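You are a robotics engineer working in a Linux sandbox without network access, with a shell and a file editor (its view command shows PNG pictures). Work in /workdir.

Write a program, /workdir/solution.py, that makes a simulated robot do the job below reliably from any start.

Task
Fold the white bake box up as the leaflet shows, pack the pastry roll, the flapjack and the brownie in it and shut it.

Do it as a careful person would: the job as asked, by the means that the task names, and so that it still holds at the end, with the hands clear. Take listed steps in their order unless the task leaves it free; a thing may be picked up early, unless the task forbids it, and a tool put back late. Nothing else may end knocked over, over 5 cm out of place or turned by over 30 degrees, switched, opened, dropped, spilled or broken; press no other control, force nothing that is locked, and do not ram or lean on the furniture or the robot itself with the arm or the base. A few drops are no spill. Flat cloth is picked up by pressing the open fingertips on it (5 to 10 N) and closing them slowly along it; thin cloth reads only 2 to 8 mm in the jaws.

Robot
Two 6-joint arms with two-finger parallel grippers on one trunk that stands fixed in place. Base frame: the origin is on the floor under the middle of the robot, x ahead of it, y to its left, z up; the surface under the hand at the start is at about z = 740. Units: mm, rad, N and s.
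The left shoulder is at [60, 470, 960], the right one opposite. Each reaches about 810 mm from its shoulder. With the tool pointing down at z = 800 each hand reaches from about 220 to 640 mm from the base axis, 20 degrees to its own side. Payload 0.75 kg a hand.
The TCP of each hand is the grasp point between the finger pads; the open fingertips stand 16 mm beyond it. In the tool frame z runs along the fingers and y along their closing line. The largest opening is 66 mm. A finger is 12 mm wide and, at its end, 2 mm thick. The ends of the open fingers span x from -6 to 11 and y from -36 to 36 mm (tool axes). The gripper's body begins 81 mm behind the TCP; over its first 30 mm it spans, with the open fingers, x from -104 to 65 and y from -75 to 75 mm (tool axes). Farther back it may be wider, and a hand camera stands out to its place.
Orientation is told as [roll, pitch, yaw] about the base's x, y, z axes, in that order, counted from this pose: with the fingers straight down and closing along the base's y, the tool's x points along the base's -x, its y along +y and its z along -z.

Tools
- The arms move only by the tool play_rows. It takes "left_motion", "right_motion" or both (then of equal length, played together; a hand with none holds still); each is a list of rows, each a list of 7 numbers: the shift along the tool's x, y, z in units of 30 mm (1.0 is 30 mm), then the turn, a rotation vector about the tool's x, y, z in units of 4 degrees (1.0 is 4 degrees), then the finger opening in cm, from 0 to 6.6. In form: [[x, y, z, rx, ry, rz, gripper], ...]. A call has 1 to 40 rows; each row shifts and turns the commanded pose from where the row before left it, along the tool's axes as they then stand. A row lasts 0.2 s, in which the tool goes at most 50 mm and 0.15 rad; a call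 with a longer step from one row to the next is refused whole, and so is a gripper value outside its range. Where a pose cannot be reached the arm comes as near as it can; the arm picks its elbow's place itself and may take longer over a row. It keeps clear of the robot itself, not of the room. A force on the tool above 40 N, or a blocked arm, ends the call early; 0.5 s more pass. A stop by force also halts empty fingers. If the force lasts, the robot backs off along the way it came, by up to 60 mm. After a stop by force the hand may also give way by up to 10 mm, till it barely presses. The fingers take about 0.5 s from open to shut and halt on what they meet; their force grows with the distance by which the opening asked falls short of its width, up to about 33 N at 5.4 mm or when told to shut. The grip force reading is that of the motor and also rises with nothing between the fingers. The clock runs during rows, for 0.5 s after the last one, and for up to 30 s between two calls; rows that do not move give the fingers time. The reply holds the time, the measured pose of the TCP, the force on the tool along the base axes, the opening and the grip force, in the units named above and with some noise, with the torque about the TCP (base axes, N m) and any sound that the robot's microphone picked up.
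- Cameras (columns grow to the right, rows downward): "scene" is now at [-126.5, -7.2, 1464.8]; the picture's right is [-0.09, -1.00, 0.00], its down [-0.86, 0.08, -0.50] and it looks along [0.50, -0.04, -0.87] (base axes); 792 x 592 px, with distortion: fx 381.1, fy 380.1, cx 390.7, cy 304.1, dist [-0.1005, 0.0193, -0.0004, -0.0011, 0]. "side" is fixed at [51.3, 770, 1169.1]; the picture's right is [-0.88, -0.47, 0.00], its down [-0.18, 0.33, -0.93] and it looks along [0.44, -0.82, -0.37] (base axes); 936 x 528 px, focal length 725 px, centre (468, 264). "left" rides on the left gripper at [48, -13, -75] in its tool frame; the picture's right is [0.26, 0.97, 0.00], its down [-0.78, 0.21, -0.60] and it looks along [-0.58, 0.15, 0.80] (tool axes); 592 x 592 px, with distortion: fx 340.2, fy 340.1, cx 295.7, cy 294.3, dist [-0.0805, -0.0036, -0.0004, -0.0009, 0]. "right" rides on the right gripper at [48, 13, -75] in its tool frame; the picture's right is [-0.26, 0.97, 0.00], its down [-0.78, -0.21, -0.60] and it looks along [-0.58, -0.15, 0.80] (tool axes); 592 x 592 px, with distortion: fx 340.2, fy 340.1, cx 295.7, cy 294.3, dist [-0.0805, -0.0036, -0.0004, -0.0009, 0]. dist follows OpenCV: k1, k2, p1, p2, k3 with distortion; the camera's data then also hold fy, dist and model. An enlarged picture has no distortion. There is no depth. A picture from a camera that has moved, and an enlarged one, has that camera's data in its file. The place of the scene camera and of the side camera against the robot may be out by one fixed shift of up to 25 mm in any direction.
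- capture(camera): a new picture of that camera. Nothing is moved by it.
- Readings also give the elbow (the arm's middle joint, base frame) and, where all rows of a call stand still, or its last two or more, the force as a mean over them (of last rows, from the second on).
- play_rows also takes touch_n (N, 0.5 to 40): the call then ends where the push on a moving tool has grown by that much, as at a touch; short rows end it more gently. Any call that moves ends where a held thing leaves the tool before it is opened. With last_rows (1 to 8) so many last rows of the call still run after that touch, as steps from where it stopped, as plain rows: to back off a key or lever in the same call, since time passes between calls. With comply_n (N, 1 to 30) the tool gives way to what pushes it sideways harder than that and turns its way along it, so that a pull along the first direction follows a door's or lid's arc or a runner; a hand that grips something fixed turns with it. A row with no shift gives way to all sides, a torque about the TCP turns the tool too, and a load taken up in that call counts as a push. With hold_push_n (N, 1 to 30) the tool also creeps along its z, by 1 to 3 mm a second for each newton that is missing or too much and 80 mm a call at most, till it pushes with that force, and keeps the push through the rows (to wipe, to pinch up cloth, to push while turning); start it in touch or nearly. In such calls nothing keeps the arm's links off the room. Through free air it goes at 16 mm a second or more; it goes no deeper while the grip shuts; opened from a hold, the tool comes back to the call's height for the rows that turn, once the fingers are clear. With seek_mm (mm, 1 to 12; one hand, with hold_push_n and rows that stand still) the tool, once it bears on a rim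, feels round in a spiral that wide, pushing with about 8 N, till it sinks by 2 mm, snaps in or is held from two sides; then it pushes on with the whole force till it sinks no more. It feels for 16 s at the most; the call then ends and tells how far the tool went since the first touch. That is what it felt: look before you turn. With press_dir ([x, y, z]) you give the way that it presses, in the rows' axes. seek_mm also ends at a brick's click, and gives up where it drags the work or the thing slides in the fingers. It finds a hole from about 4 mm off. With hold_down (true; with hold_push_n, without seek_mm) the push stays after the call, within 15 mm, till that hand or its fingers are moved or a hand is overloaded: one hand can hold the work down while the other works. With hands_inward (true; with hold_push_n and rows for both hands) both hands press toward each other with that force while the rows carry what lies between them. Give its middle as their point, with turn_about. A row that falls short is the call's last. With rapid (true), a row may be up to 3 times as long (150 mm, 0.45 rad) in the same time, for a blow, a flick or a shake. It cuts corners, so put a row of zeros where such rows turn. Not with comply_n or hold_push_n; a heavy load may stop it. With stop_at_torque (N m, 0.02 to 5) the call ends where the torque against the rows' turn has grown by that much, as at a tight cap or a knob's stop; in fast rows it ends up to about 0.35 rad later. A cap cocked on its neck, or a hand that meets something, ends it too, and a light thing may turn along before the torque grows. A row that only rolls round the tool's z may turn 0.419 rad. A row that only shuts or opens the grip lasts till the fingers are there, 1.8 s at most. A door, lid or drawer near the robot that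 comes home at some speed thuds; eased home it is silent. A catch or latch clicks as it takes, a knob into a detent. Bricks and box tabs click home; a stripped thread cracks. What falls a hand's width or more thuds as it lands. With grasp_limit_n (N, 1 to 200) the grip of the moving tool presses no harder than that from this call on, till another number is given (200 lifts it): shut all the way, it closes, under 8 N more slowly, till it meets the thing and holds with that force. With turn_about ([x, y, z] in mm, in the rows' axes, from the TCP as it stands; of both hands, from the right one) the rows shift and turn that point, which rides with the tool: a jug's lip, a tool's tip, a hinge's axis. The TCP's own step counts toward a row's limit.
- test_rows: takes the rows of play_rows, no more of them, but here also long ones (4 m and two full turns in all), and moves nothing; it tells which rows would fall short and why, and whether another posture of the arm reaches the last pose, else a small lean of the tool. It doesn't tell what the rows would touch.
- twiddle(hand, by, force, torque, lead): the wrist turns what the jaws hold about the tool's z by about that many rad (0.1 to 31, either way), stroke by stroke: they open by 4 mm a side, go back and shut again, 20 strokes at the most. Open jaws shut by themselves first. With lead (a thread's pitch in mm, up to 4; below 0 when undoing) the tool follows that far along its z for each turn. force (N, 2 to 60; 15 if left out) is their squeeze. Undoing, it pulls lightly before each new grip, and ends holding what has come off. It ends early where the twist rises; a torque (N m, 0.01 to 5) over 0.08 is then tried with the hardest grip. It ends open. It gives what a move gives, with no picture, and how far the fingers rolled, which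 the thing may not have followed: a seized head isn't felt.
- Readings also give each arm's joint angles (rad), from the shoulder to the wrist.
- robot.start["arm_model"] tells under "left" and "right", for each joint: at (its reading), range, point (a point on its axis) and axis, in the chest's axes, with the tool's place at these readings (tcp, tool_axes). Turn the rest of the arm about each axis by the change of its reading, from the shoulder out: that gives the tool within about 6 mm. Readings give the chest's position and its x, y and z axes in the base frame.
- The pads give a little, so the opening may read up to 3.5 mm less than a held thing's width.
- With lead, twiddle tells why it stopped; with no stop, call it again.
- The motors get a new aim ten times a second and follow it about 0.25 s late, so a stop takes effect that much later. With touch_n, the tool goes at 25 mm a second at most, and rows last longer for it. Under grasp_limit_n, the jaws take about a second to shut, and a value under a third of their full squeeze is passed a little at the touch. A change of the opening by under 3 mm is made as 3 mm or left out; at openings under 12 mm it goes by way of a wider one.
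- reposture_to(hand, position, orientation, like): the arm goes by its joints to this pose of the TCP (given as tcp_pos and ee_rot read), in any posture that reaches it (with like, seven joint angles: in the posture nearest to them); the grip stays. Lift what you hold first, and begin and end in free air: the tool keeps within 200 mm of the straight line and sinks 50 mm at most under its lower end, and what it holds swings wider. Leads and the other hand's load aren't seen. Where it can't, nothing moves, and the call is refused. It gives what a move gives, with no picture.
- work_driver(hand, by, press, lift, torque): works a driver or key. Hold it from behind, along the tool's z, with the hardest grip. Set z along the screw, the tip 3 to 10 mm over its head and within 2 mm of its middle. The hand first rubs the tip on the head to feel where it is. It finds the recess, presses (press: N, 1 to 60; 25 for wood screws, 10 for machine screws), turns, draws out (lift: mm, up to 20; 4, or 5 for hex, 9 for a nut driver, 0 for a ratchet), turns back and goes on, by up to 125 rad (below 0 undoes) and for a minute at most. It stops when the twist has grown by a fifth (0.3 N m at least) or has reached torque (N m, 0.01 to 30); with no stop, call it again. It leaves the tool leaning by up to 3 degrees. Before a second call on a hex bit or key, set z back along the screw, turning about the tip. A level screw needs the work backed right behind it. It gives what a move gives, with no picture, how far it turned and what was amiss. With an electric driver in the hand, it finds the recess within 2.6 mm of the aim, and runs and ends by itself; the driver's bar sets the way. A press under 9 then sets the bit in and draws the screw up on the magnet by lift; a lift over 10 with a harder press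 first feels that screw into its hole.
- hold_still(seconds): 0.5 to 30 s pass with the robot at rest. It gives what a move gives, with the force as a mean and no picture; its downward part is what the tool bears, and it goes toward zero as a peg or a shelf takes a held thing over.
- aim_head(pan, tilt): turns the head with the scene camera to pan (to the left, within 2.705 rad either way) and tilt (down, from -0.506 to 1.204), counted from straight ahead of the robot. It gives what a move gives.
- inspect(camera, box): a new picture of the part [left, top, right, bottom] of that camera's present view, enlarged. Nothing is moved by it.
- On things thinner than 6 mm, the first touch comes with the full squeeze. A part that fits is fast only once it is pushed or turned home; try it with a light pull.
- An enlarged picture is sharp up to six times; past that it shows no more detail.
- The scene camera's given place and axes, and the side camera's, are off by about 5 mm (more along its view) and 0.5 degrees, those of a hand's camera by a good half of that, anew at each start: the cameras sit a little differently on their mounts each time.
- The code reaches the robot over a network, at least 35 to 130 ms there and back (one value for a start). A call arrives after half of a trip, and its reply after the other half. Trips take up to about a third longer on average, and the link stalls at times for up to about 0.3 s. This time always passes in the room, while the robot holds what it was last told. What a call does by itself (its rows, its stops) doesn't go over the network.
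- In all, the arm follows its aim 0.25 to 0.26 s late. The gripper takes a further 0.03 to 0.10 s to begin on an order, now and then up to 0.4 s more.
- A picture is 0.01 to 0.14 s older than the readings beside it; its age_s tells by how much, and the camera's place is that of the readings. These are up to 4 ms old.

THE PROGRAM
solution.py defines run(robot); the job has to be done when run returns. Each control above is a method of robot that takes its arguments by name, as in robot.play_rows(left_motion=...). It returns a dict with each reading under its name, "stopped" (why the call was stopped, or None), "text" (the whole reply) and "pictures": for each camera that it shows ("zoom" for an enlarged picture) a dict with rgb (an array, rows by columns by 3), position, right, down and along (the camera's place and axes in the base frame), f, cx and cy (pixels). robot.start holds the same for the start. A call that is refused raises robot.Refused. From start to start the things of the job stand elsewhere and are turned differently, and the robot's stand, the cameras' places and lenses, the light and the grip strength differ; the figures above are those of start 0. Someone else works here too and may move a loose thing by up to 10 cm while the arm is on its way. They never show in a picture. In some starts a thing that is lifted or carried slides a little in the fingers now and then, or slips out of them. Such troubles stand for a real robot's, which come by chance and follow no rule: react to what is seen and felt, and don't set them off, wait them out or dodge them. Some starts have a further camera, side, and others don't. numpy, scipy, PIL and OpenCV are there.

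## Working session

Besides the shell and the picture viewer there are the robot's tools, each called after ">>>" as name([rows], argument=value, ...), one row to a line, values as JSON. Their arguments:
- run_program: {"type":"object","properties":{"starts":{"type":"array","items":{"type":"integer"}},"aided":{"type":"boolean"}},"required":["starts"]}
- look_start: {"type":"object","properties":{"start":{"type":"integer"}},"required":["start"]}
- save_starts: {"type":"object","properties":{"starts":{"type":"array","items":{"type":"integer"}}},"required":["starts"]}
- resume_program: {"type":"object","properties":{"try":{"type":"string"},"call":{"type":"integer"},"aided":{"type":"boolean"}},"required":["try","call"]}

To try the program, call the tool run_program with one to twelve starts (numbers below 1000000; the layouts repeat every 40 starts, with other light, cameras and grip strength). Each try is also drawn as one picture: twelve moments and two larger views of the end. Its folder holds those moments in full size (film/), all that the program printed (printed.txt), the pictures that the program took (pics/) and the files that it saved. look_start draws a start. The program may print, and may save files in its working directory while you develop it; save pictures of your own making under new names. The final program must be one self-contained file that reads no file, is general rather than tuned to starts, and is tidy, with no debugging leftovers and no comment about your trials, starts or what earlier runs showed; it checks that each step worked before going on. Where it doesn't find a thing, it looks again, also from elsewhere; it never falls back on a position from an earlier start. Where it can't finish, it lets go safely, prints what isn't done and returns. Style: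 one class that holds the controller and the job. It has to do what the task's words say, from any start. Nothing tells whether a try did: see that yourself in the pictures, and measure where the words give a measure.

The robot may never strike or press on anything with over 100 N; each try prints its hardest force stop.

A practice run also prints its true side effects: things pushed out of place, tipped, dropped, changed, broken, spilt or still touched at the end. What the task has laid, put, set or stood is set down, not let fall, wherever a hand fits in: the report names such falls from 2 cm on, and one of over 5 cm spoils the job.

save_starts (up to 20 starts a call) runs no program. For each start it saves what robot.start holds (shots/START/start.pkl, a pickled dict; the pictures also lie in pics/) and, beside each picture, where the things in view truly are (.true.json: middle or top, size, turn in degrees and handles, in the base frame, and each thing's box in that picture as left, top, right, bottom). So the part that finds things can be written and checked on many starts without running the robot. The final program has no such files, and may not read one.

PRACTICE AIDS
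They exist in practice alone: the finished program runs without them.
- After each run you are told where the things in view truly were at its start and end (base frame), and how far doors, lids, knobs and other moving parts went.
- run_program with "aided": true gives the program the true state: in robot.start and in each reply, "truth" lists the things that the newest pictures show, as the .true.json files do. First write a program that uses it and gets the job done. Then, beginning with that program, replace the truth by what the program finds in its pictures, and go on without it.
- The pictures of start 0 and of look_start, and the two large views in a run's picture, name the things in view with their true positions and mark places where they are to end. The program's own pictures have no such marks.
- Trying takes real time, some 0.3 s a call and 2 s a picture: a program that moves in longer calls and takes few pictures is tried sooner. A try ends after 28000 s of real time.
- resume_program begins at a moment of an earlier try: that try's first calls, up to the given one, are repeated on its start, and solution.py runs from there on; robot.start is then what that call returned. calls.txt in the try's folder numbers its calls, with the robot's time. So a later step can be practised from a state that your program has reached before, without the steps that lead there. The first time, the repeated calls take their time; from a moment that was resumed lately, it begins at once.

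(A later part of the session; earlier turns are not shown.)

>>> resume_program(try="029_start16", call=297, aided=true)

```text
start 16: the program ran to its end; ended at 971 s after 110 calls; force stops 0; side effects: none; picture: runs/034_start16/film.png
truly, at the start (base frame, mm): white bake box middle [400.0, -53.0, 741.0], turned -178.0 degrees; pastry roll middle [580.0, 286.0, 758.0], turned -76.0 degrees; white bake box inside top [400.0, -55.0, 743.0], turned -178.0 degrees; flapjack middle [506.0, 273.0, 755.0], turned -85.0 degrees; brownie middle [429.0, 260.0, 756.0], turned -72.0 degrees; white bake box right side middle [283.0, -56.0, 741.0], turned to 0.0 degrees (shut 90.0, open 0.0); white bake box back wall middle [403.0, -153.0, 741.0], turned to -0.0 degrees (shut 90.0, open 0.0); white bake box right back ear middle [286.0, -156.0, 741.0], turned to 0.0 degrees (shut 90.0, open 0.0); white bake box front wall middle [397.0, 47.0, 741.0], turned to -0.0 degrees (shut 90.0, open 0.0); white bake box right front ear middle [280.0, 43.0, 741.0], turned to -0.0 degrees (shut 90.0, open 0.0); white bake box wall top middle [396.0, 75.0, 741.0], turned to -0.0 degrees (shut 90.0, open 0.0); white bake box left side middle [517.0, -50.0, 741.0], turned to 0.0 degrees (shut 90.0, open 0.0); white bake box inner wall middle [396.0, 104.0, 741.0], turned to -0.0 degrees (shut 90.0, open 0.0); baking sheet middle [506.0, 273.0, 744.0], turned -80.0 degrees; white bake box left back ear middle [520.0, -149.0, 741.0], turned to 0.0 degrees (shut 90.0, open 0.0); white bake box lid middle [405.0, -247.0, 741.0], turned to 0.0 degrees (shut 90.0, open 0.0)
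truly, at the end (base frame, mm): white bake box middle [395.0, -304.0, 741.0], turned -177.0 degrees; pastry roll middle [580.0, 286.0, 758.0], turned -76.0 degrees; white bake box inside top [395.0, -306.0, 743.0], turned -177.0 degrees; flapjack middle [506.0, 273.0, 755.0], turned -85.0 degrees; brownie middle [429.0, 260.0, 756.0], turned -72.0 degrees; white bake box inner wall middle [389.0, -203.0, 813.0], turned to 23.6 degrees (shut 90.0, open 0.0); white bake box wall top middle [389.0, -198.0, 785.0], turned to 27.4 degrees (shut 90.0, open 0.0); white bake box front wall middle [390.0, -214.0, 762.0], turned to 51.8 degrees (shut 90.0, open 0.0); white bake box left front ear middle [456.0, -230.0, 770.0], turned to 90.9 degrees (shut 90.0, open 0.0); white bake box right front ear middle [325.0, -239.0, 771.0], turned to 92.7 degrees (shut 90.0, open 0.0); white bake box left side middle [490.0, -299.0, 767.0], turned to 83.4 degrees (shut 90.0, open 0.0); white bake box right side middle [301.0, -310.0, 767.0], turned to 82.6 degrees (shut 90.0, open 0.0); white bake box left back ear middle [465.0, -371.0, 770.0], turned to 89.8 degrees (shut 90.0, open 0.0); white bake box right back ear middle [333.0, -379.0, 770.0], turned to 89.3 degrees (shut 90.0, open 0.0); white bake box back wall middle [401.0, -404.0, 741.0], turned to 0.0 degrees (shut 90.0, open 0.0); box leaflet middle [671.0, -123.0, 873.0], turned -91.0 degrees
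truly, parts that move: white bake box right side turns from 90 (shut) to 0 (open) degrees: 0 at the start, 0 to 82.6 on the way, 82.6 at the end; white bake box back wall turns from 90 (shut) to 0 (open) degrees: -0 at the start, -0.1 to 0.1 on the way, 0 at the end; white bake box right back ear turns from 90 (shut) to 0 (open) degrees: 0 at the start, 0 to 90 on the way, 89.3 at the end; white bake box front wall turns from 90 (shut) to 0 (open) degrees: -0 at the start, -0.5 to 91.8 on the way, 51.8 at the end; white bake box right front ear turns from 90 (shut) to 0 (open) degrees: -0 at the start, -0 to 99.4 on the way, 92.7 at the end; white bake box wall top turns from 90 (shut) to 0 (open) degrees: -0 at the start, -0.1 to 51 on the way, 27.4 at the end; white bake box left side turns from 90 (shut) to 0 (open) degrees: 0 at the start, 0 to 84 on the way, 83.4 at the end; white bake box inner wall turns from 90 (shut) to 0 (open) degrees: -0 at the start, -0.9 to 51.9 on the way, 23.6 at the end
 allow a turn about the tool's z of: [2.967, -2.967]
[353] behind: box 389,-249,4 t0 err -3,-2,-0.0  | tip [-29. 187.  14.] e [ 1. -1.  1.] w0 g23
[354] [ 0. 30.]: box 389,-249,4 t0 err -3,-2,-0.1  | tip [-28. 180.  16.] e [ 2.  7. -1.] w0 g23
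[355] [ 3 42]: box 389,-250,4 t0 err -4,-1,0.0 to41(28) in6(0) | tip [-27. 168.  32.] e [3. 5. 1.] w0 g22
[356] [15 45]: box 389,-250,4 t0 err -4,-1,0.0 fr9(0) to47(28) in8(0) | tip [-27. 155.  49.] e [ 3.  4. -1.] w0 g23
[357] [30 45]: box 389,-250,4 t0 err -4,-1,0.0 fr24(0) to50(28) | tip [-26. 135.  67.] e [ 4.  3. -2.] w0 g22
[358] [45 45]: box 389,-250,4 t0 err -4,-1,0.0 fr38(0) | tip [-26. 115.  82.] e [4. 3. 1.] w0 g23
[359] [60 42]: box 389,-250,4 t0 err -4,-1,0.0 fr52(0) | tip [-25.  93.  91.] e [5. 1. 2.] w0 g23
[360] [75 40]: box 390,-250,4 t0 err -4,-1,0.0 fr65(0) to47(28) | tip [-25.  72.  94.] e [5. 2. 3.] w0 g23
[361] [90 36]: box 390,-250,4 t0 err -4,-1,0.0 fr81(0) to44(28) | tip [-25.  50.  92.] e [5. 0. 3.] w0 g23
[362] [97 34]: box 390,-250,4 t0 err -4,-1,0.0 fr88(0) to42(28) | tip [-25.  41.  90.] e [5. 0. 4.] w0 g23
[370] rest: box 390,-249,4 t0 err -5,-2,0.0 fr50(0) to27 in1
[376] survey: box 390,-250,4 t0 err -0,-1,0.1 frnan(50) tonan(28) LSnan(83) LFEnan(91) LBE90 RS79(82) RFEnan(94) RBE90
saved d at call 377
  poor fit 381 19 83
  poor fit 381 14 78
[386] survey: box 390,-250,4 t0 err -0,-1,0.1 frnan(50) tonan(28) LSnan(83) LFEnan(91) LBE90 RS79(82) RFEnan(94) RBE90
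  poor fit 390 19 76
  poor fit 390 13 70
[395] survey: box 390,-250,4 t0 err -0,-1,0.1 frnan(50) tonan(28) LSnan(83) LFEnan(91) LBE90 RS79(82) RFEnan(93) RBE90
[395] survey: box 390,-250,4 t0 err -0,-1,0.1 frnan(50) tonan(28) LSnan(83) LFEnan(91) LBE90 RS79(82) RFEnan(93) RBE90
[397] touch: box 390,-250,4 t0 err -0,-1,0.1  | tip [  2. 160.  91.] e [2. 1. 2.] w66 g0
[398] [51. 46.]: box 391,-260,4 t0 err -1,9,0.1 fr52 | tip [  2. 143.  96.] e [2. 2. 5.] w66 g0
[399] [58. 60.]: box 391,-262,4 t0 err -1,11,0.1 to42(28) in6(0) | tip [  2. 121.  97.] e [2. 5. 8.] w66 g0
[400] [72 70  0]: box 391,-263,4 t0 err -1,12,0.1 fr74(50) | tip [ 2. 94. 87.] e [2. 5. 5.] w66 g0
[401] [85 78  0]: box 392,-264,4 t0 err -2,13,0.2 fr91(50) to44(28) LFE98(91) RFE98(93) | tip [ 2. 75. 72.] e [2. 4. 4.] w66 g0
[402] [94 84  0]: box 392,-266,4 t0 err -2,15,0.2 in24(0) LFE106(91) | tip [ 3. 68. 65.] e [3. 8. 9.] w65 g0
[403] [93 92 12]: box 392,-267,4 t0 err -2,16,0.3 in50(0) LFE102(91) RS82 | tip [ 2. 67. 56.] e [ 2.  4. 13.] w66 g0
saved e at call 407
```

```bash
cd /workdir; ls; ls dev runs; wc -l dev/*.py solution.py; cat solution.py
```

```text
dev
geo.py
pics
rect.py
runs
shots
solution.py
start0
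v
dev:
__pycache__
an1.py
an10.py
an2.py
an3.py
an4.py
an5.py
an6.py
an7.py
an8.py
an9.py
core.py
fold.py
job.py
kin.py
lab.py
lay.py
m2.py
model.py
mont.py
probe.py
t1.py
vis0.py

runs:
003_start0
004_start0
005_start0
006_start16
007_start16
008_start16
009_start16
010_start16
011_start16
012_start16
013_start16
014_start16
015_start16
016_start16
017_start16
018_start16
019_start16
020_start16
021_start16
022_start16
023_start16
024_start16
025_start16
026_start16
027_start16
028_start16
029_start16
030_start16
031_start16
032_start16
033_start16
034_start16
   15 dev/an1.py
    9 dev/an10.py
   17 dev/an2.py
   40 dev/an3.py
   28 dev/an4.py
   10 dev/an5.py
   48 dev/an6.py
   16 dev/an7.py
   27 dev/an8.py
   19 dev/an9.py
  438 dev/core.py
   81 dev/fold.py
  204 dev/job.py
   45 dev/kin.py
   72 dev/lab.py
   28 dev/lay.py
   11 dev/m2.py
  231 dev/model.py
   15 dev/mont.py
    1 dev/probe.py
   11 dev/t1.py
   61 dev/vis0.py
    5 solution.py
 1432 total
import sys; sys.path.insert(0,'/workdir/dev')
from job import *
def run(robot):
    j=Job(robot); j.restore('/workdir/runs/029_start16/c.pkl')
    j.survey(); j.raise_front(); j.mark('d'); j.fold_over(); j.mark('e')
```

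```bash
cd /workdir; cat dev/core.py
```

```text
import re
import numpy as np, cv2
from scipy.optimize import least_squares
from scipy.spatial.transform import Rotation as Rot

HANDS = ('left', 'right')
SIDE = {'left': -1, 'right': 1}
SHOULDER = {'left': np.array([60., 470, 960]), 'right': np.array([60., -470, 960])}
UPPER, CRANK, FORE, HAND = np.hypot(300, 60), np.arctan2(60, 300), 300., 200.
Q_MIN = np.array([-3.05, -1.81, 0.04, -3.05, -1.83, -3.05])
Q_MAX = np.array([3.05, 1.22, 3.10, 3.05, 2.19, 3.05])
STIFF = np.array([200., 130, 160, 60, 100, 40])
DOWN = np.diag([-1., 1, -1])
FLANGE = np.array([[0, 0, 1.], [0, 1, 0], [-1, 0, 0]])
TIP = np.array([3.8, 0, 16.3])
TABLE = 740.
CARD = 3.
EX, EY, EZ = np.eye(3)

HALF_OUTLINE = [(0, 180), (33, 180), (34, 183), (66, 183), (67, 180), (85.5, 180), (88.6, 126), (92.4, 126),
                (94.6, 129.5), (130.5, 129.5), (140, 110.5), (140, 72), (142, 72), (142, -72), (140, -72),
                (140, -110.5), (130.5, -129.5), (94.6, -129.5), (91.4, -125), (87, -125), (87, -132), (97, -134),
                (110, -146), (122, -163), (129.5, -179), (129.5, -239.5), (87, -255), (87, -263.5), (82, -263.5),
                (70.5, -305.5), (0, -305.5)]
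OUTLINE = np.array(HALF_OUTLINE + [(-x, y) for x, y in HALF_OUTLINE[::-1]], float)


def turn(axis, angle):
    x, y, z = np.asarray(axis, float) / np.linalg.norm(axis)
    k = np.array([[0, -z, y], [z, 0, -x], [-y, x, 0]])
    return np.eye(3) + np.sin(angle) * k + (1 - np.cos(angle)) * k @ k


def rx(a):
    c, s = np.cos(a), np.sin(a)
    return np.array([[1, 0, 0], [0, c, -s], [0, s, c]])


def ry(a):
    c, s = np.cos(a), np.sin(a)
    return np.array([[c, 0, s], [0, 1, 0], [-s, 0, c]])


def rz(a):
    c, s = np.cos(a), np.sin(a)
    return np.array([[c, -s, 0], [s, c, 0], [0, 0, 1]])


def rotvec(m):
    return Rot.from_matrix(m).as_rotvec()


def rotmat(v):
    return Rot.from_rotvec(v).as_matrix()


def unit(v):
    v = np.asarray(v, float)
    return v / (np.linalg.norm(v, axis=-1, keepdims=True) + 1e-12)


def chain(hand, q):
    s, base = SIDE[hand], SHOULDER[hand]
    heading = rz(s * q[0])
    elbow = base + heading @ ry(q[1] + CRANK)[:, 2] * UPPER
    fore = heading @ ry(q[1] + q[2] - np.pi / 2)
    wrist = elbow + fore[:, 0] * FORE
    rolled = fore @ rx(s * q[3])
    bent = rolled @ ry(q[4])
    tool = bent @ rx(s * q[5]) @ FLANGE
    points = np.array([base, base, elbow, wrist, wrist, wrist])
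    axes = np.array([s * EZ, heading[:, 1], heading[:, 1], s * fore[:, 0], rolled[:, 1], s * bent[:, 0]])
    return wrist + tool[:, 2] * HAND, tool, points, axes


def fk(hand, q):
    return chain(hand, q)[:2]


def ik(hand, p, tool, near=None):
    s = SIDE[hand]
    w = p - tool[:, 2] * HAND - SHOULDER[hand]
    heading, r, d = np.arctan2(w[1], w[0]), np.hypot(w[0], w[1]), np.linalg.norm(w)
    if not 60 < d < UPPER + FORE - 0.3:
        return None
    a = np.arctan2(r, w[2]) - np.arccos((UPPER ** 2 + d * d - FORE ** 2) / (2 * UPPER * d))
    f = np.arctan2(UPPER * np.cos(a) - w[2], r - UPPER * np.sin(a))
    m = (rz(heading) @ ry(f)).T @ tool @ FLANGE.T
    q = np.array([s * heading, a - CRANK, f - a + CRANK + np.pi / 2, s * np.arctan2(m[1, 0], -m[2, 0]),
                  np.arccos(np.clip(m[0, 0], -1, 1)), s * np.arctan2(m[0, 1], m[0, 2])])
    if near is None:
        return q
    flipped = q * [1, 1, 1, 1, -1, 1] + [0, 0, 0, np.pi, 0, np.pi]
    return min((near + (x - near + np.pi) % (2 * np.pi) - np.pi for x in (q, flipped)),
               key=lambda x: np.abs(x - near).sum())


def gravity(hand, q):
    _, tool, points, axes = chain(hand, q)
    base, elbow, wrist = points[0], points[2], points[3]
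    torque = np.zeros(6)
    for mass, centre, last in ((0.8, base + 0.6 * (elbow - base), 2), (0.9, elbow + 0.6 * (wrist - elbow), 3),
                               (0.65, wrist + tool @ [-10, 0, 85], 6)):
        arm = (centre - points[:last]) / 1000
        torque[:last] += 9.81 * mass * (axes[:last, 1] * arm[:, 0] - axes[:last, 0] * arm[:, 1])
    return torque


def project(pic, points, pos, axes):
    d = (points - pos) @ axes
    z = np.maximum(d[..., 2], 1.)
    x, y = d[..., 0] / z, d[..., 1] / z
    if 'dist' in pic:
        k1, k2, p1, p2, k3 = pic['dist']
        r = np.minimum(x * x + y * y, 2.5)
        s = 1 + k1 * r + k2 * r * r + k3 * r ** 3
        x, y = x * s + 2 * p1 * x * y + p2 * (r + 2 * x * x), y * s + p1 * (r + 2 * y * y) + 2 * p2 * x * y
    return np.stack([pic['cx'] + pic['f'] * x, pic['cy'] + pic.get('fy', pic['f']) * y], -1)


def told_pose(pic):
    return np.array(pic['position'], float), np.stack([pic['right'], pic['down'], pic['along']], 1).astype(float)


def sample(image, uv):
    uv = uv.astype(np.float32)
    return cv2.remap(image, uv[..., 0], uv[..., 1], cv2.INTER_LINEAR, borderMode=cv2.BORDER_REPLICATE)


def mount(hand):
    s = SIDE[hand]
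    axes = np.array([[-0.2568 * s, -0.7752, -0.5772], [0.9665, -0.206 * s, -0.1534 * s], [0, -0.5973, 0.802]])
    return np.array([47.85, 12.3 * s, -74.6]), Rot.from_matrix(axes).as_matrix()


def image_normals(pic, cam, points, tangents, outward):
    uv = project(pic, points, *cam)
    normal = unit((project(pic, points + 0.1 * tangents, *cam) - uv)[:, ::-1] * [1, -1])
    normal *= np.where(((project(pic, points + 0.1 * outward, *cam) - uv) * normal).sum(1) < 0, -1, 1)[:, None]
    return uv, normal


def peak(score, steps):
    rows = np.arange(len(score))
    k = np.clip(score.argmax(1), 1, score.shape[1] - 2)
    a, b, c = score[rows, k - 1], score[rows, k], score[rows, k + 1]
    shift = np.clip(0.5 * (a - c) / np.minimum(a - 2 * b + c, -1e-6), -0.5, 0.5)
    return steps[k] + shift * (steps[1] - steps[0]), b


def outline_samples(step=6):
    points, tangents = [], []
    for a, b in zip(OUTLINE[:-1], OUTLINE[1:]):
        length = np.linalg.norm(b - a)
        if length > 12:
            for s in np.linspace(4, length - 4, max(1, int((length - 6) / step)) + 1):
                points.append([*(a + (b - a) * s / length), CARD])
                tangents.append([*((b - a) / length), 0])
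    return np.array(points), np.array(tangents), np.cross(EZ, tangents)


def finger_samples(opening):
    points, tangents, outward = [], [], []
    for s in (1, -1):
        h = s * opening / 2
        for a, b, out, n in (([-1.07, h, 16.36], [8.61, h, 16.36], EZ, 6),
                             ([-1.07, h, 16.36], [-15.07, h + s * 3.76, -23.64], -EX, 12),
                             ([8.61, h + s * 2.66, 16.36], [13.81, h + s * 12.88, -8.64], [0, s, 0.4], 10)):
            along = np.subtract(b, a)
            margin = 1.5 / np.linalg.norm(along)
            for u in np.linspace(margin, 1 - margin, n):
                points.append(a + u * along)
                tangents.append(unit(along))
                outward.append(out)
    return np.array(points), np.array(tangents), np.array(outward, float)


class Core:
    def __init__(self, robot):
        self.robot = robot
        self.last = robot.start
        self.calls = 0
        self.offset = {h: np.zeros(6) for h in HANDS}
        self.cam_error = {h: np.zeros(6) for h in (*HANDS, 'scene')}
        self.slide = {h: np.zeros(6) for h in HANDS}
        self.bias = {h: np.zeros((2, 6)) for h in HANDS}
        self.load = {h: np.zeros(3) for h in HANDS}
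        self.grip = {h: 66. for h in HANDS}
        self.sent = {h: self.read_q(h) for h in HANDS}
        self.goal = {h: self.read_q(h) for h in HANDS}
        self.box = None

    def call(self, name, **args):
        reply = getattr(self.robot, name)(**args)
        self.last = {**self.last, **reply}
        self.calls += 1
        return reply

    # ---- arms
    def read_q(self, hand):
        coarse = np.delete(np.array(self.last[hand + '_joint angles'], float), 2)
        tool = Rot.from_euler('xyz', self.last[hand + '_ee_rot']).as_matrix() @ DOWN
        fine = ik(hand, np.array(self.last[hand + '_tcp_pos'], float), tool, coarse)
        return coarse if fine is None or np.abs(fine - coarse).max() > 0.006 else (fine + coarse) / 2

    def tip_pose(self, hand, q):
        p, tool = fk(hand, q + self.offset[hand])
        return p + tool @ TIP, tool

    def pose(self, hand):
        return self.tip_pose(hand, self.read_q(hand))

    def aim(self, hand):
        return self.tip_pose(hand, self.goal[hand])

    def solve(self, hand, tip, tool, near=None):
        q = ik(hand, tip - tool @ TIP, tool, None if near is None else near + self.offset[hand])
        if q is None:
            return None
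        q = q - self.offset[hand]
        return q if (q > Q_MIN + 0.01).all() and (q < Q_MAX - 0.01).all() else None

    def drive(self, hand, q, slide, load):
        """Joint command under which the arm comes to q, sliding as told and pushing with the given force."""
        g = gravity(hand, q)
        sag = np.array([0, 3.0, 4.0, 15, 0, 0]) * g
        friction = np.array([3.5, 17 + 0.7 * abs(g[1]), 10, 3.5, 4.5, 4.5])
        learnt = (self.bias[hand][0] * (1 - slide) + self.bias[hand][1] * (1 + slide)) / 2
        p, tool, points, axes = chain(hand, q)
        push = np.cross(axes, p + tool @ TIP - points) @ load / 1000 / STIFF
        return np.clip(q + (slide * friction - sag) / 1000 + learnt + push, Q_MIN, Q_MAX)

    def rows(self, hand, step):
        """The rows that take the commanded pose on to a step (joint angles, opening, push)."""
        q, grip, load = step
        self.slide[hand] = np.clip(self.slide[hand] + (q - self.goal[hand]) / 0.002, -1, 1)
        command = self.drive(hand, q, self.slide[hand], load)
        (p0, t0), (p1, t1) = fk(hand, self.sent[hand]), fk(hand, command)
        twist = rotvec(t0.T @ t1)
        count = int(max(np.linalg.norm(p1 - p0) / 48, np.linalg.norm(twist) / 0.145)) + 1
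        self.goal[hand], self.sent[hand], self.grip[hand], self.load[hand] = q, command, grip, load
        return [[*map(float, (t0 @ rotmat(twist * k / count)).T @ (p1 - p0) / count / 30),
                 *map(float, np.degrees(twist) / count / 4), float(np.clip(grip / 10, 0, 6.6))] for k in range(count)]

    def play(self, hand, steps, **options):
        """Play the steps; False if the arm was stopped by force."""
        while steps:
            rows, owners = [], []
            for index, step in enumerate(steps):
                rows += self.rows(hand, step)
                owners += [index] * (len(rows) - len(owners))
                if len(rows) > 36:
                    break
            stopped = self.call('play_rows', **{hand + '_motion': rows}, **options)['stopped']
            done = owners[-1] + 1
            if stopped:
                print('STOPPED', stopped[:90])
                self.resync(hand)
                if 'left the tool' not in stopped:
                    return False
                row = re.search(r'row (\d+)', stopped)
                done = max(1, owners[min(int(row.group(1)), len(owners)) - 1]) if row else done
            steps = steps[done:]
        return True

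    def resync(self, hand):
        q = self.read_q(hand)
        p, tool = fk(hand, q)
        self.call('reposture_to', hand=hand, position=[float(x) for x in p],
                  orientation=[float(x) for x in Rot.from_matrix(tool @ DOWN).as_euler('xyz')])
        self.sent[hand], self.goal[hand] = q, self.read_q(hand)
        self.slide[hand], self.load[hand] = np.zeros(6), np.zeros(3)

    def plan(self, hand, *points, speed=100, spin=0.45):
        """Steps along straight lines through (tip, tool, grip, load) waypoints; None keeps the last value."""
        q, grip, load = self.goal[hand], self.grip[hand], self.load[hand]
        tip, tool = self.aim(hand)
        steps = []
        for point in points:
            new = [old if x is None else x for x, old in zip((*point, None, None, None), (tip, tool, grip, load))]
            twist = rotvec(new[1] @ tool.T)
            count = int(np.ceil(max(np.linalg.norm(new[0] - tip) / speed, np.linalg.norm(twist) / spin,
                                    np.linalg.norm(new[3] - load) / 15, 0.1) / 0.2))
            for u in np.arange(1, count + 1) / count:
                q = self.solve(hand, tip + u * (new[0] - tip), rotmat(u * twist) @ tool, q)
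                if q is None:
                    raise RuntimeError(f'the {hand} hand cannot reach {np.round(new[0])}')
                steps.append((q, grip + u * (new[2] - grip), load + u * (new[3] - load)))
            tip, tool, grip, load = new
        return steps

    def move(self, hand, *points, speed=100, spin=0.45, **options):
        return self.play(hand, self.plan(hand, *points, speed=speed, spin=spin), **options)

    def swing(self, hand, tip, tool, grip=None):
        """Move by the joints, in free air."""
        start, end = self.goal[hand], self.solve(hand, tip, tool)
        if end is None:
            raise RuntimeError(f'the {hand} hand cannot reach {np.round(tip)}')
        change = np.abs(end - start)
        count = int(max(change @ [700, 650, 500, 200, 220, 0] / 26, change.sum() / 0.1, 1)) + 1
        grip = self.grip[hand] if grip is None else grip
        self.play(hand, [(start + (end - start) * u, grip, np.zeros(3)) for u in np.arange(1, count + 1) / count])

    def settle(self, hand, tolerance=1.2, tries=3):
        """In free air: take out what friction and sag have left between the aim and the readings."""
        for _ in range(tries):
            error = self.goal[hand] - self.read_q(hand)
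            wrong = np.abs(error) * [550, 500, 350, 200, 220, 60] > tolerance
            if not wrong.any():
                return
            slide = self.slide[hand]
            for j in np.flatnonzero(wrong):
                if abs(slide[j]) > 0.9:
                    way = int(slide[j] > 0)
                    self.bias[hand][way, j] = np.clip(self.bias[hand][way, j] + 0.5 * error[j], -0.012, 0.012)
                slide[j] = np.sign(error[j])
            self.play(hand, [(self.goal[hand], self.grip[hand], self.load[hand])] * 2)

    # ---- cameras
    def picture(self, camera, box=None):
        if box is None:
            pic = dict(self.call('capture', camera=camera)['pictures'][camera])
        else:
            pic = dict(self.call('inspect', camera=camera, box=[int(x) for x in box])['pictures']['zoom'])
        pic['camera'] = camera
        if camera in HANDS:
            pos, axes = told_pose(pic)
            at, turned = mount(camera)
            tool = Rot.from_matrix(axes @ turned.T).as_matrix()
            pic['q'] = ik(camera, pos - tool @ at, tool, self.read_q(camera))
            pic['opening'] = self.last[camera + '_opening']
        return pic

    def cam_pose(self, pic, offset=None, error=None):
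        camera = pic['camera']
        error = self.cam_error[camera] if error is None else error
        if camera == 'scene':
            pos, axes = told_pose(pic)
            return pos + error[:3], rotmat(error[3:]) @ axes
        p, tool = fk(camera, pic['q'] + (self.offset[camera] if offset is None else offset))
        at, turned = mount(camera)
        return p + tool @ (at + error[:3]), tool @ rotmat(error[3:]) @ turned

    def world(self, points, box=None):
        x, y, yaw = self.box if box is None else box
        return np.asarray(points, float) @ rz(yaw).T + [x, y, TABLE]

    def outline_edges(self, pic, cam, reach):
        """Where the flat blank's outline lies in a picture: (points of the blank, pixels, normals)."""
        if 'smooth' not in pic:
            pic['smooth'] = cv2.GaussianBlur(pic['rgb'].astype(np.float32), (0, 0), 0.8)
        points, tangents, outward = outline_samples()
        spin = rz(self.box[2]).T
        uv, normal = image_normals(pic, cam, self.world(points), tangents @ spin, outward @ spin)
        steps = np.arange(-reach - 6, reach + 6.01, 0.5)
        rgb = sample(pic['smooth'], uv[:, None] + normal[:, None] * steps[:, None])
        blue, tint = rgb[..., 2], (rgb[..., 0] - rgb[..., 2]) / (rgb[..., 0] + rgb[..., 2] + 10)
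        score = (blue[:, 10:-14] - blue[:, 14:-10]) * (tint[:, 24:] - tint[:, 6:-18] > 0.1)
        shift, strength = peak(score, steps[12:-12])
        found = uv + normal * shift[:, None]
        height, width = pic['rgb'].shape[:2]
        good = (strength > 8) & (found > 4).all(1) & (found < [width - 5, height - 5]).all(1)
        good &= (self.world(points) - cam[0]) @ cam[1][:, 2] > 30
        return points[good], found[good], normal[good]

    def lock_outline(self, pic, cam, reaches=(40, 25, 12, 6, 3)):
        """Free fit of a camera's pose to the flat blank; gives the edge points that agree."""
        for reach in reaches:
            points, found, normal = self.outline_edges(pic, cam, reach)
            if len(points) < 25:
                return None
            places = self.world(points)
            centre = places.mean(0)

            def moved(x):
                spin = rotmat(x[3:] / 200)
                return centre + spin @ (cam[0] - centre) + x[:3], spin @ cam[1]

            fit = least_squares(lambda x: np.r_[((project(pic, places, *moved(x)) - found) * normal).sum(1),
                                                x * 0.01 * reach], np.zeros(6), loss='cauchy', f_scale=reach / 6)
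            cam = moved(fit.x)
        good = np.abs(fit.fun[:-6]) < 0.8
        if good.sum() < 40 or good.mean() < 0.7:
            return None
        return dict(pic=pic, points=points[good], found=found[good], normal=normal[good], cam=cam)

    def lock_fingers(self, hand, pics):
        """Edge points of the open fingers in the hand's camera."""
        grey = np.max([cv2.GaussianBlur(p['rgb'].astype(np.float32).mean(2), (0, 0), 0.7) for p in pics], 0)
        dark = np.percentile(grey, 10)
        grey = np.minimum(grey, 2 * dark + 60)
        points, tangents, outward = finger_samples(pics[0]['opening'])
        at, turned = mount(hand)
        pic, error = pics[0], np.zeros(3)
        for reach in (30, 18, 8, 4, 3):
            uv, normal = image_normals(pic, (at + error, turned), points, tangents, outward)
            steps = np.arange(-reach - 1, reach + 1.01, 0.25)
            line = sample(grey, uv[:, None] + normal[:, None] * steps[:, None])
            shift, strength = peak(line[:, 8:] - line[:, :-8], steps[4:-4])
            found, good = uv + normal * shift[:, None], strength > 12
            fit = least_squares(lambda x: np.r_[((project(pic, points, at + x, turned) - found) * normal).sum(1) * good,
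                                                x * 0.03 * reach], error, loss='cauchy', f_scale=reach / 6)
            error = fit.x
        good &= np.abs(fit.fun[:-3]) < 1.2
        return dict(pic=pic, points=points[good], found=found[good], normal=normal[good])

    def adjust(self, views, fingers):
        """Joint offsets, camera mounts and the blank's place that explain all views together."""
        def misfit(view, places, cam):
            return ((project(view['pic'], places, *cam) - view['found']) * view['normal']).sum(1)

        def split(x):
            return ({'left': x[0:6], 'right': x[6:12]}, {'left': x[12:18], 'right': x[18:24], 'scene': x[24:30]},
                    x[30:33])

        spread = np.r_[[0.015, 0.015, 0.015, 0.05, 0.03, 0.05] * 2, ([3.] * 3 + [0.004] * 3) * 2,
                       [15.] * 3, [0.01] * 3, 100, 100, 1]
        start = np.r_[self.offset['left'], self.offset['right'], self.cam_error['left'], self.cam_error['right'],
                      self.cam_error['scene'], self.box]
        prior = np.r_[np.zeros(30), self.box]

        def residuals(y):
            offset, error, box = split(y * spread + prior)
            out = []
            for view in views:
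                camera = view['pic']['camera']
                cam = self.cam_pose(view['pic'], offset.get(camera), error[camera])
                out.append(misfit(view, self.world(view['points'], box), cam) / 2)
            for hand, view in fingers.items():
                at, turned = mount(hand)
                out.append(misfit(view, view['points'], (at + error[hand][:3], rotmat(error[hand][3:]) @ turned)))
            return np.concatenate(out + [y])

        fit = least_squares(residuals, (start - prior) / spread, loss='soft_l1', f_scale=1.5, max_nfev=25)
        self.offset, self.cam_error, self.box = split(fit.x * spread + prior)
        ends = np.cumsum([len(v['points']) for v in views])
        return [2 * np.sqrt(np.mean(r ** 2)) for r in np.split(fit.fun, ends)[:-1]]
```

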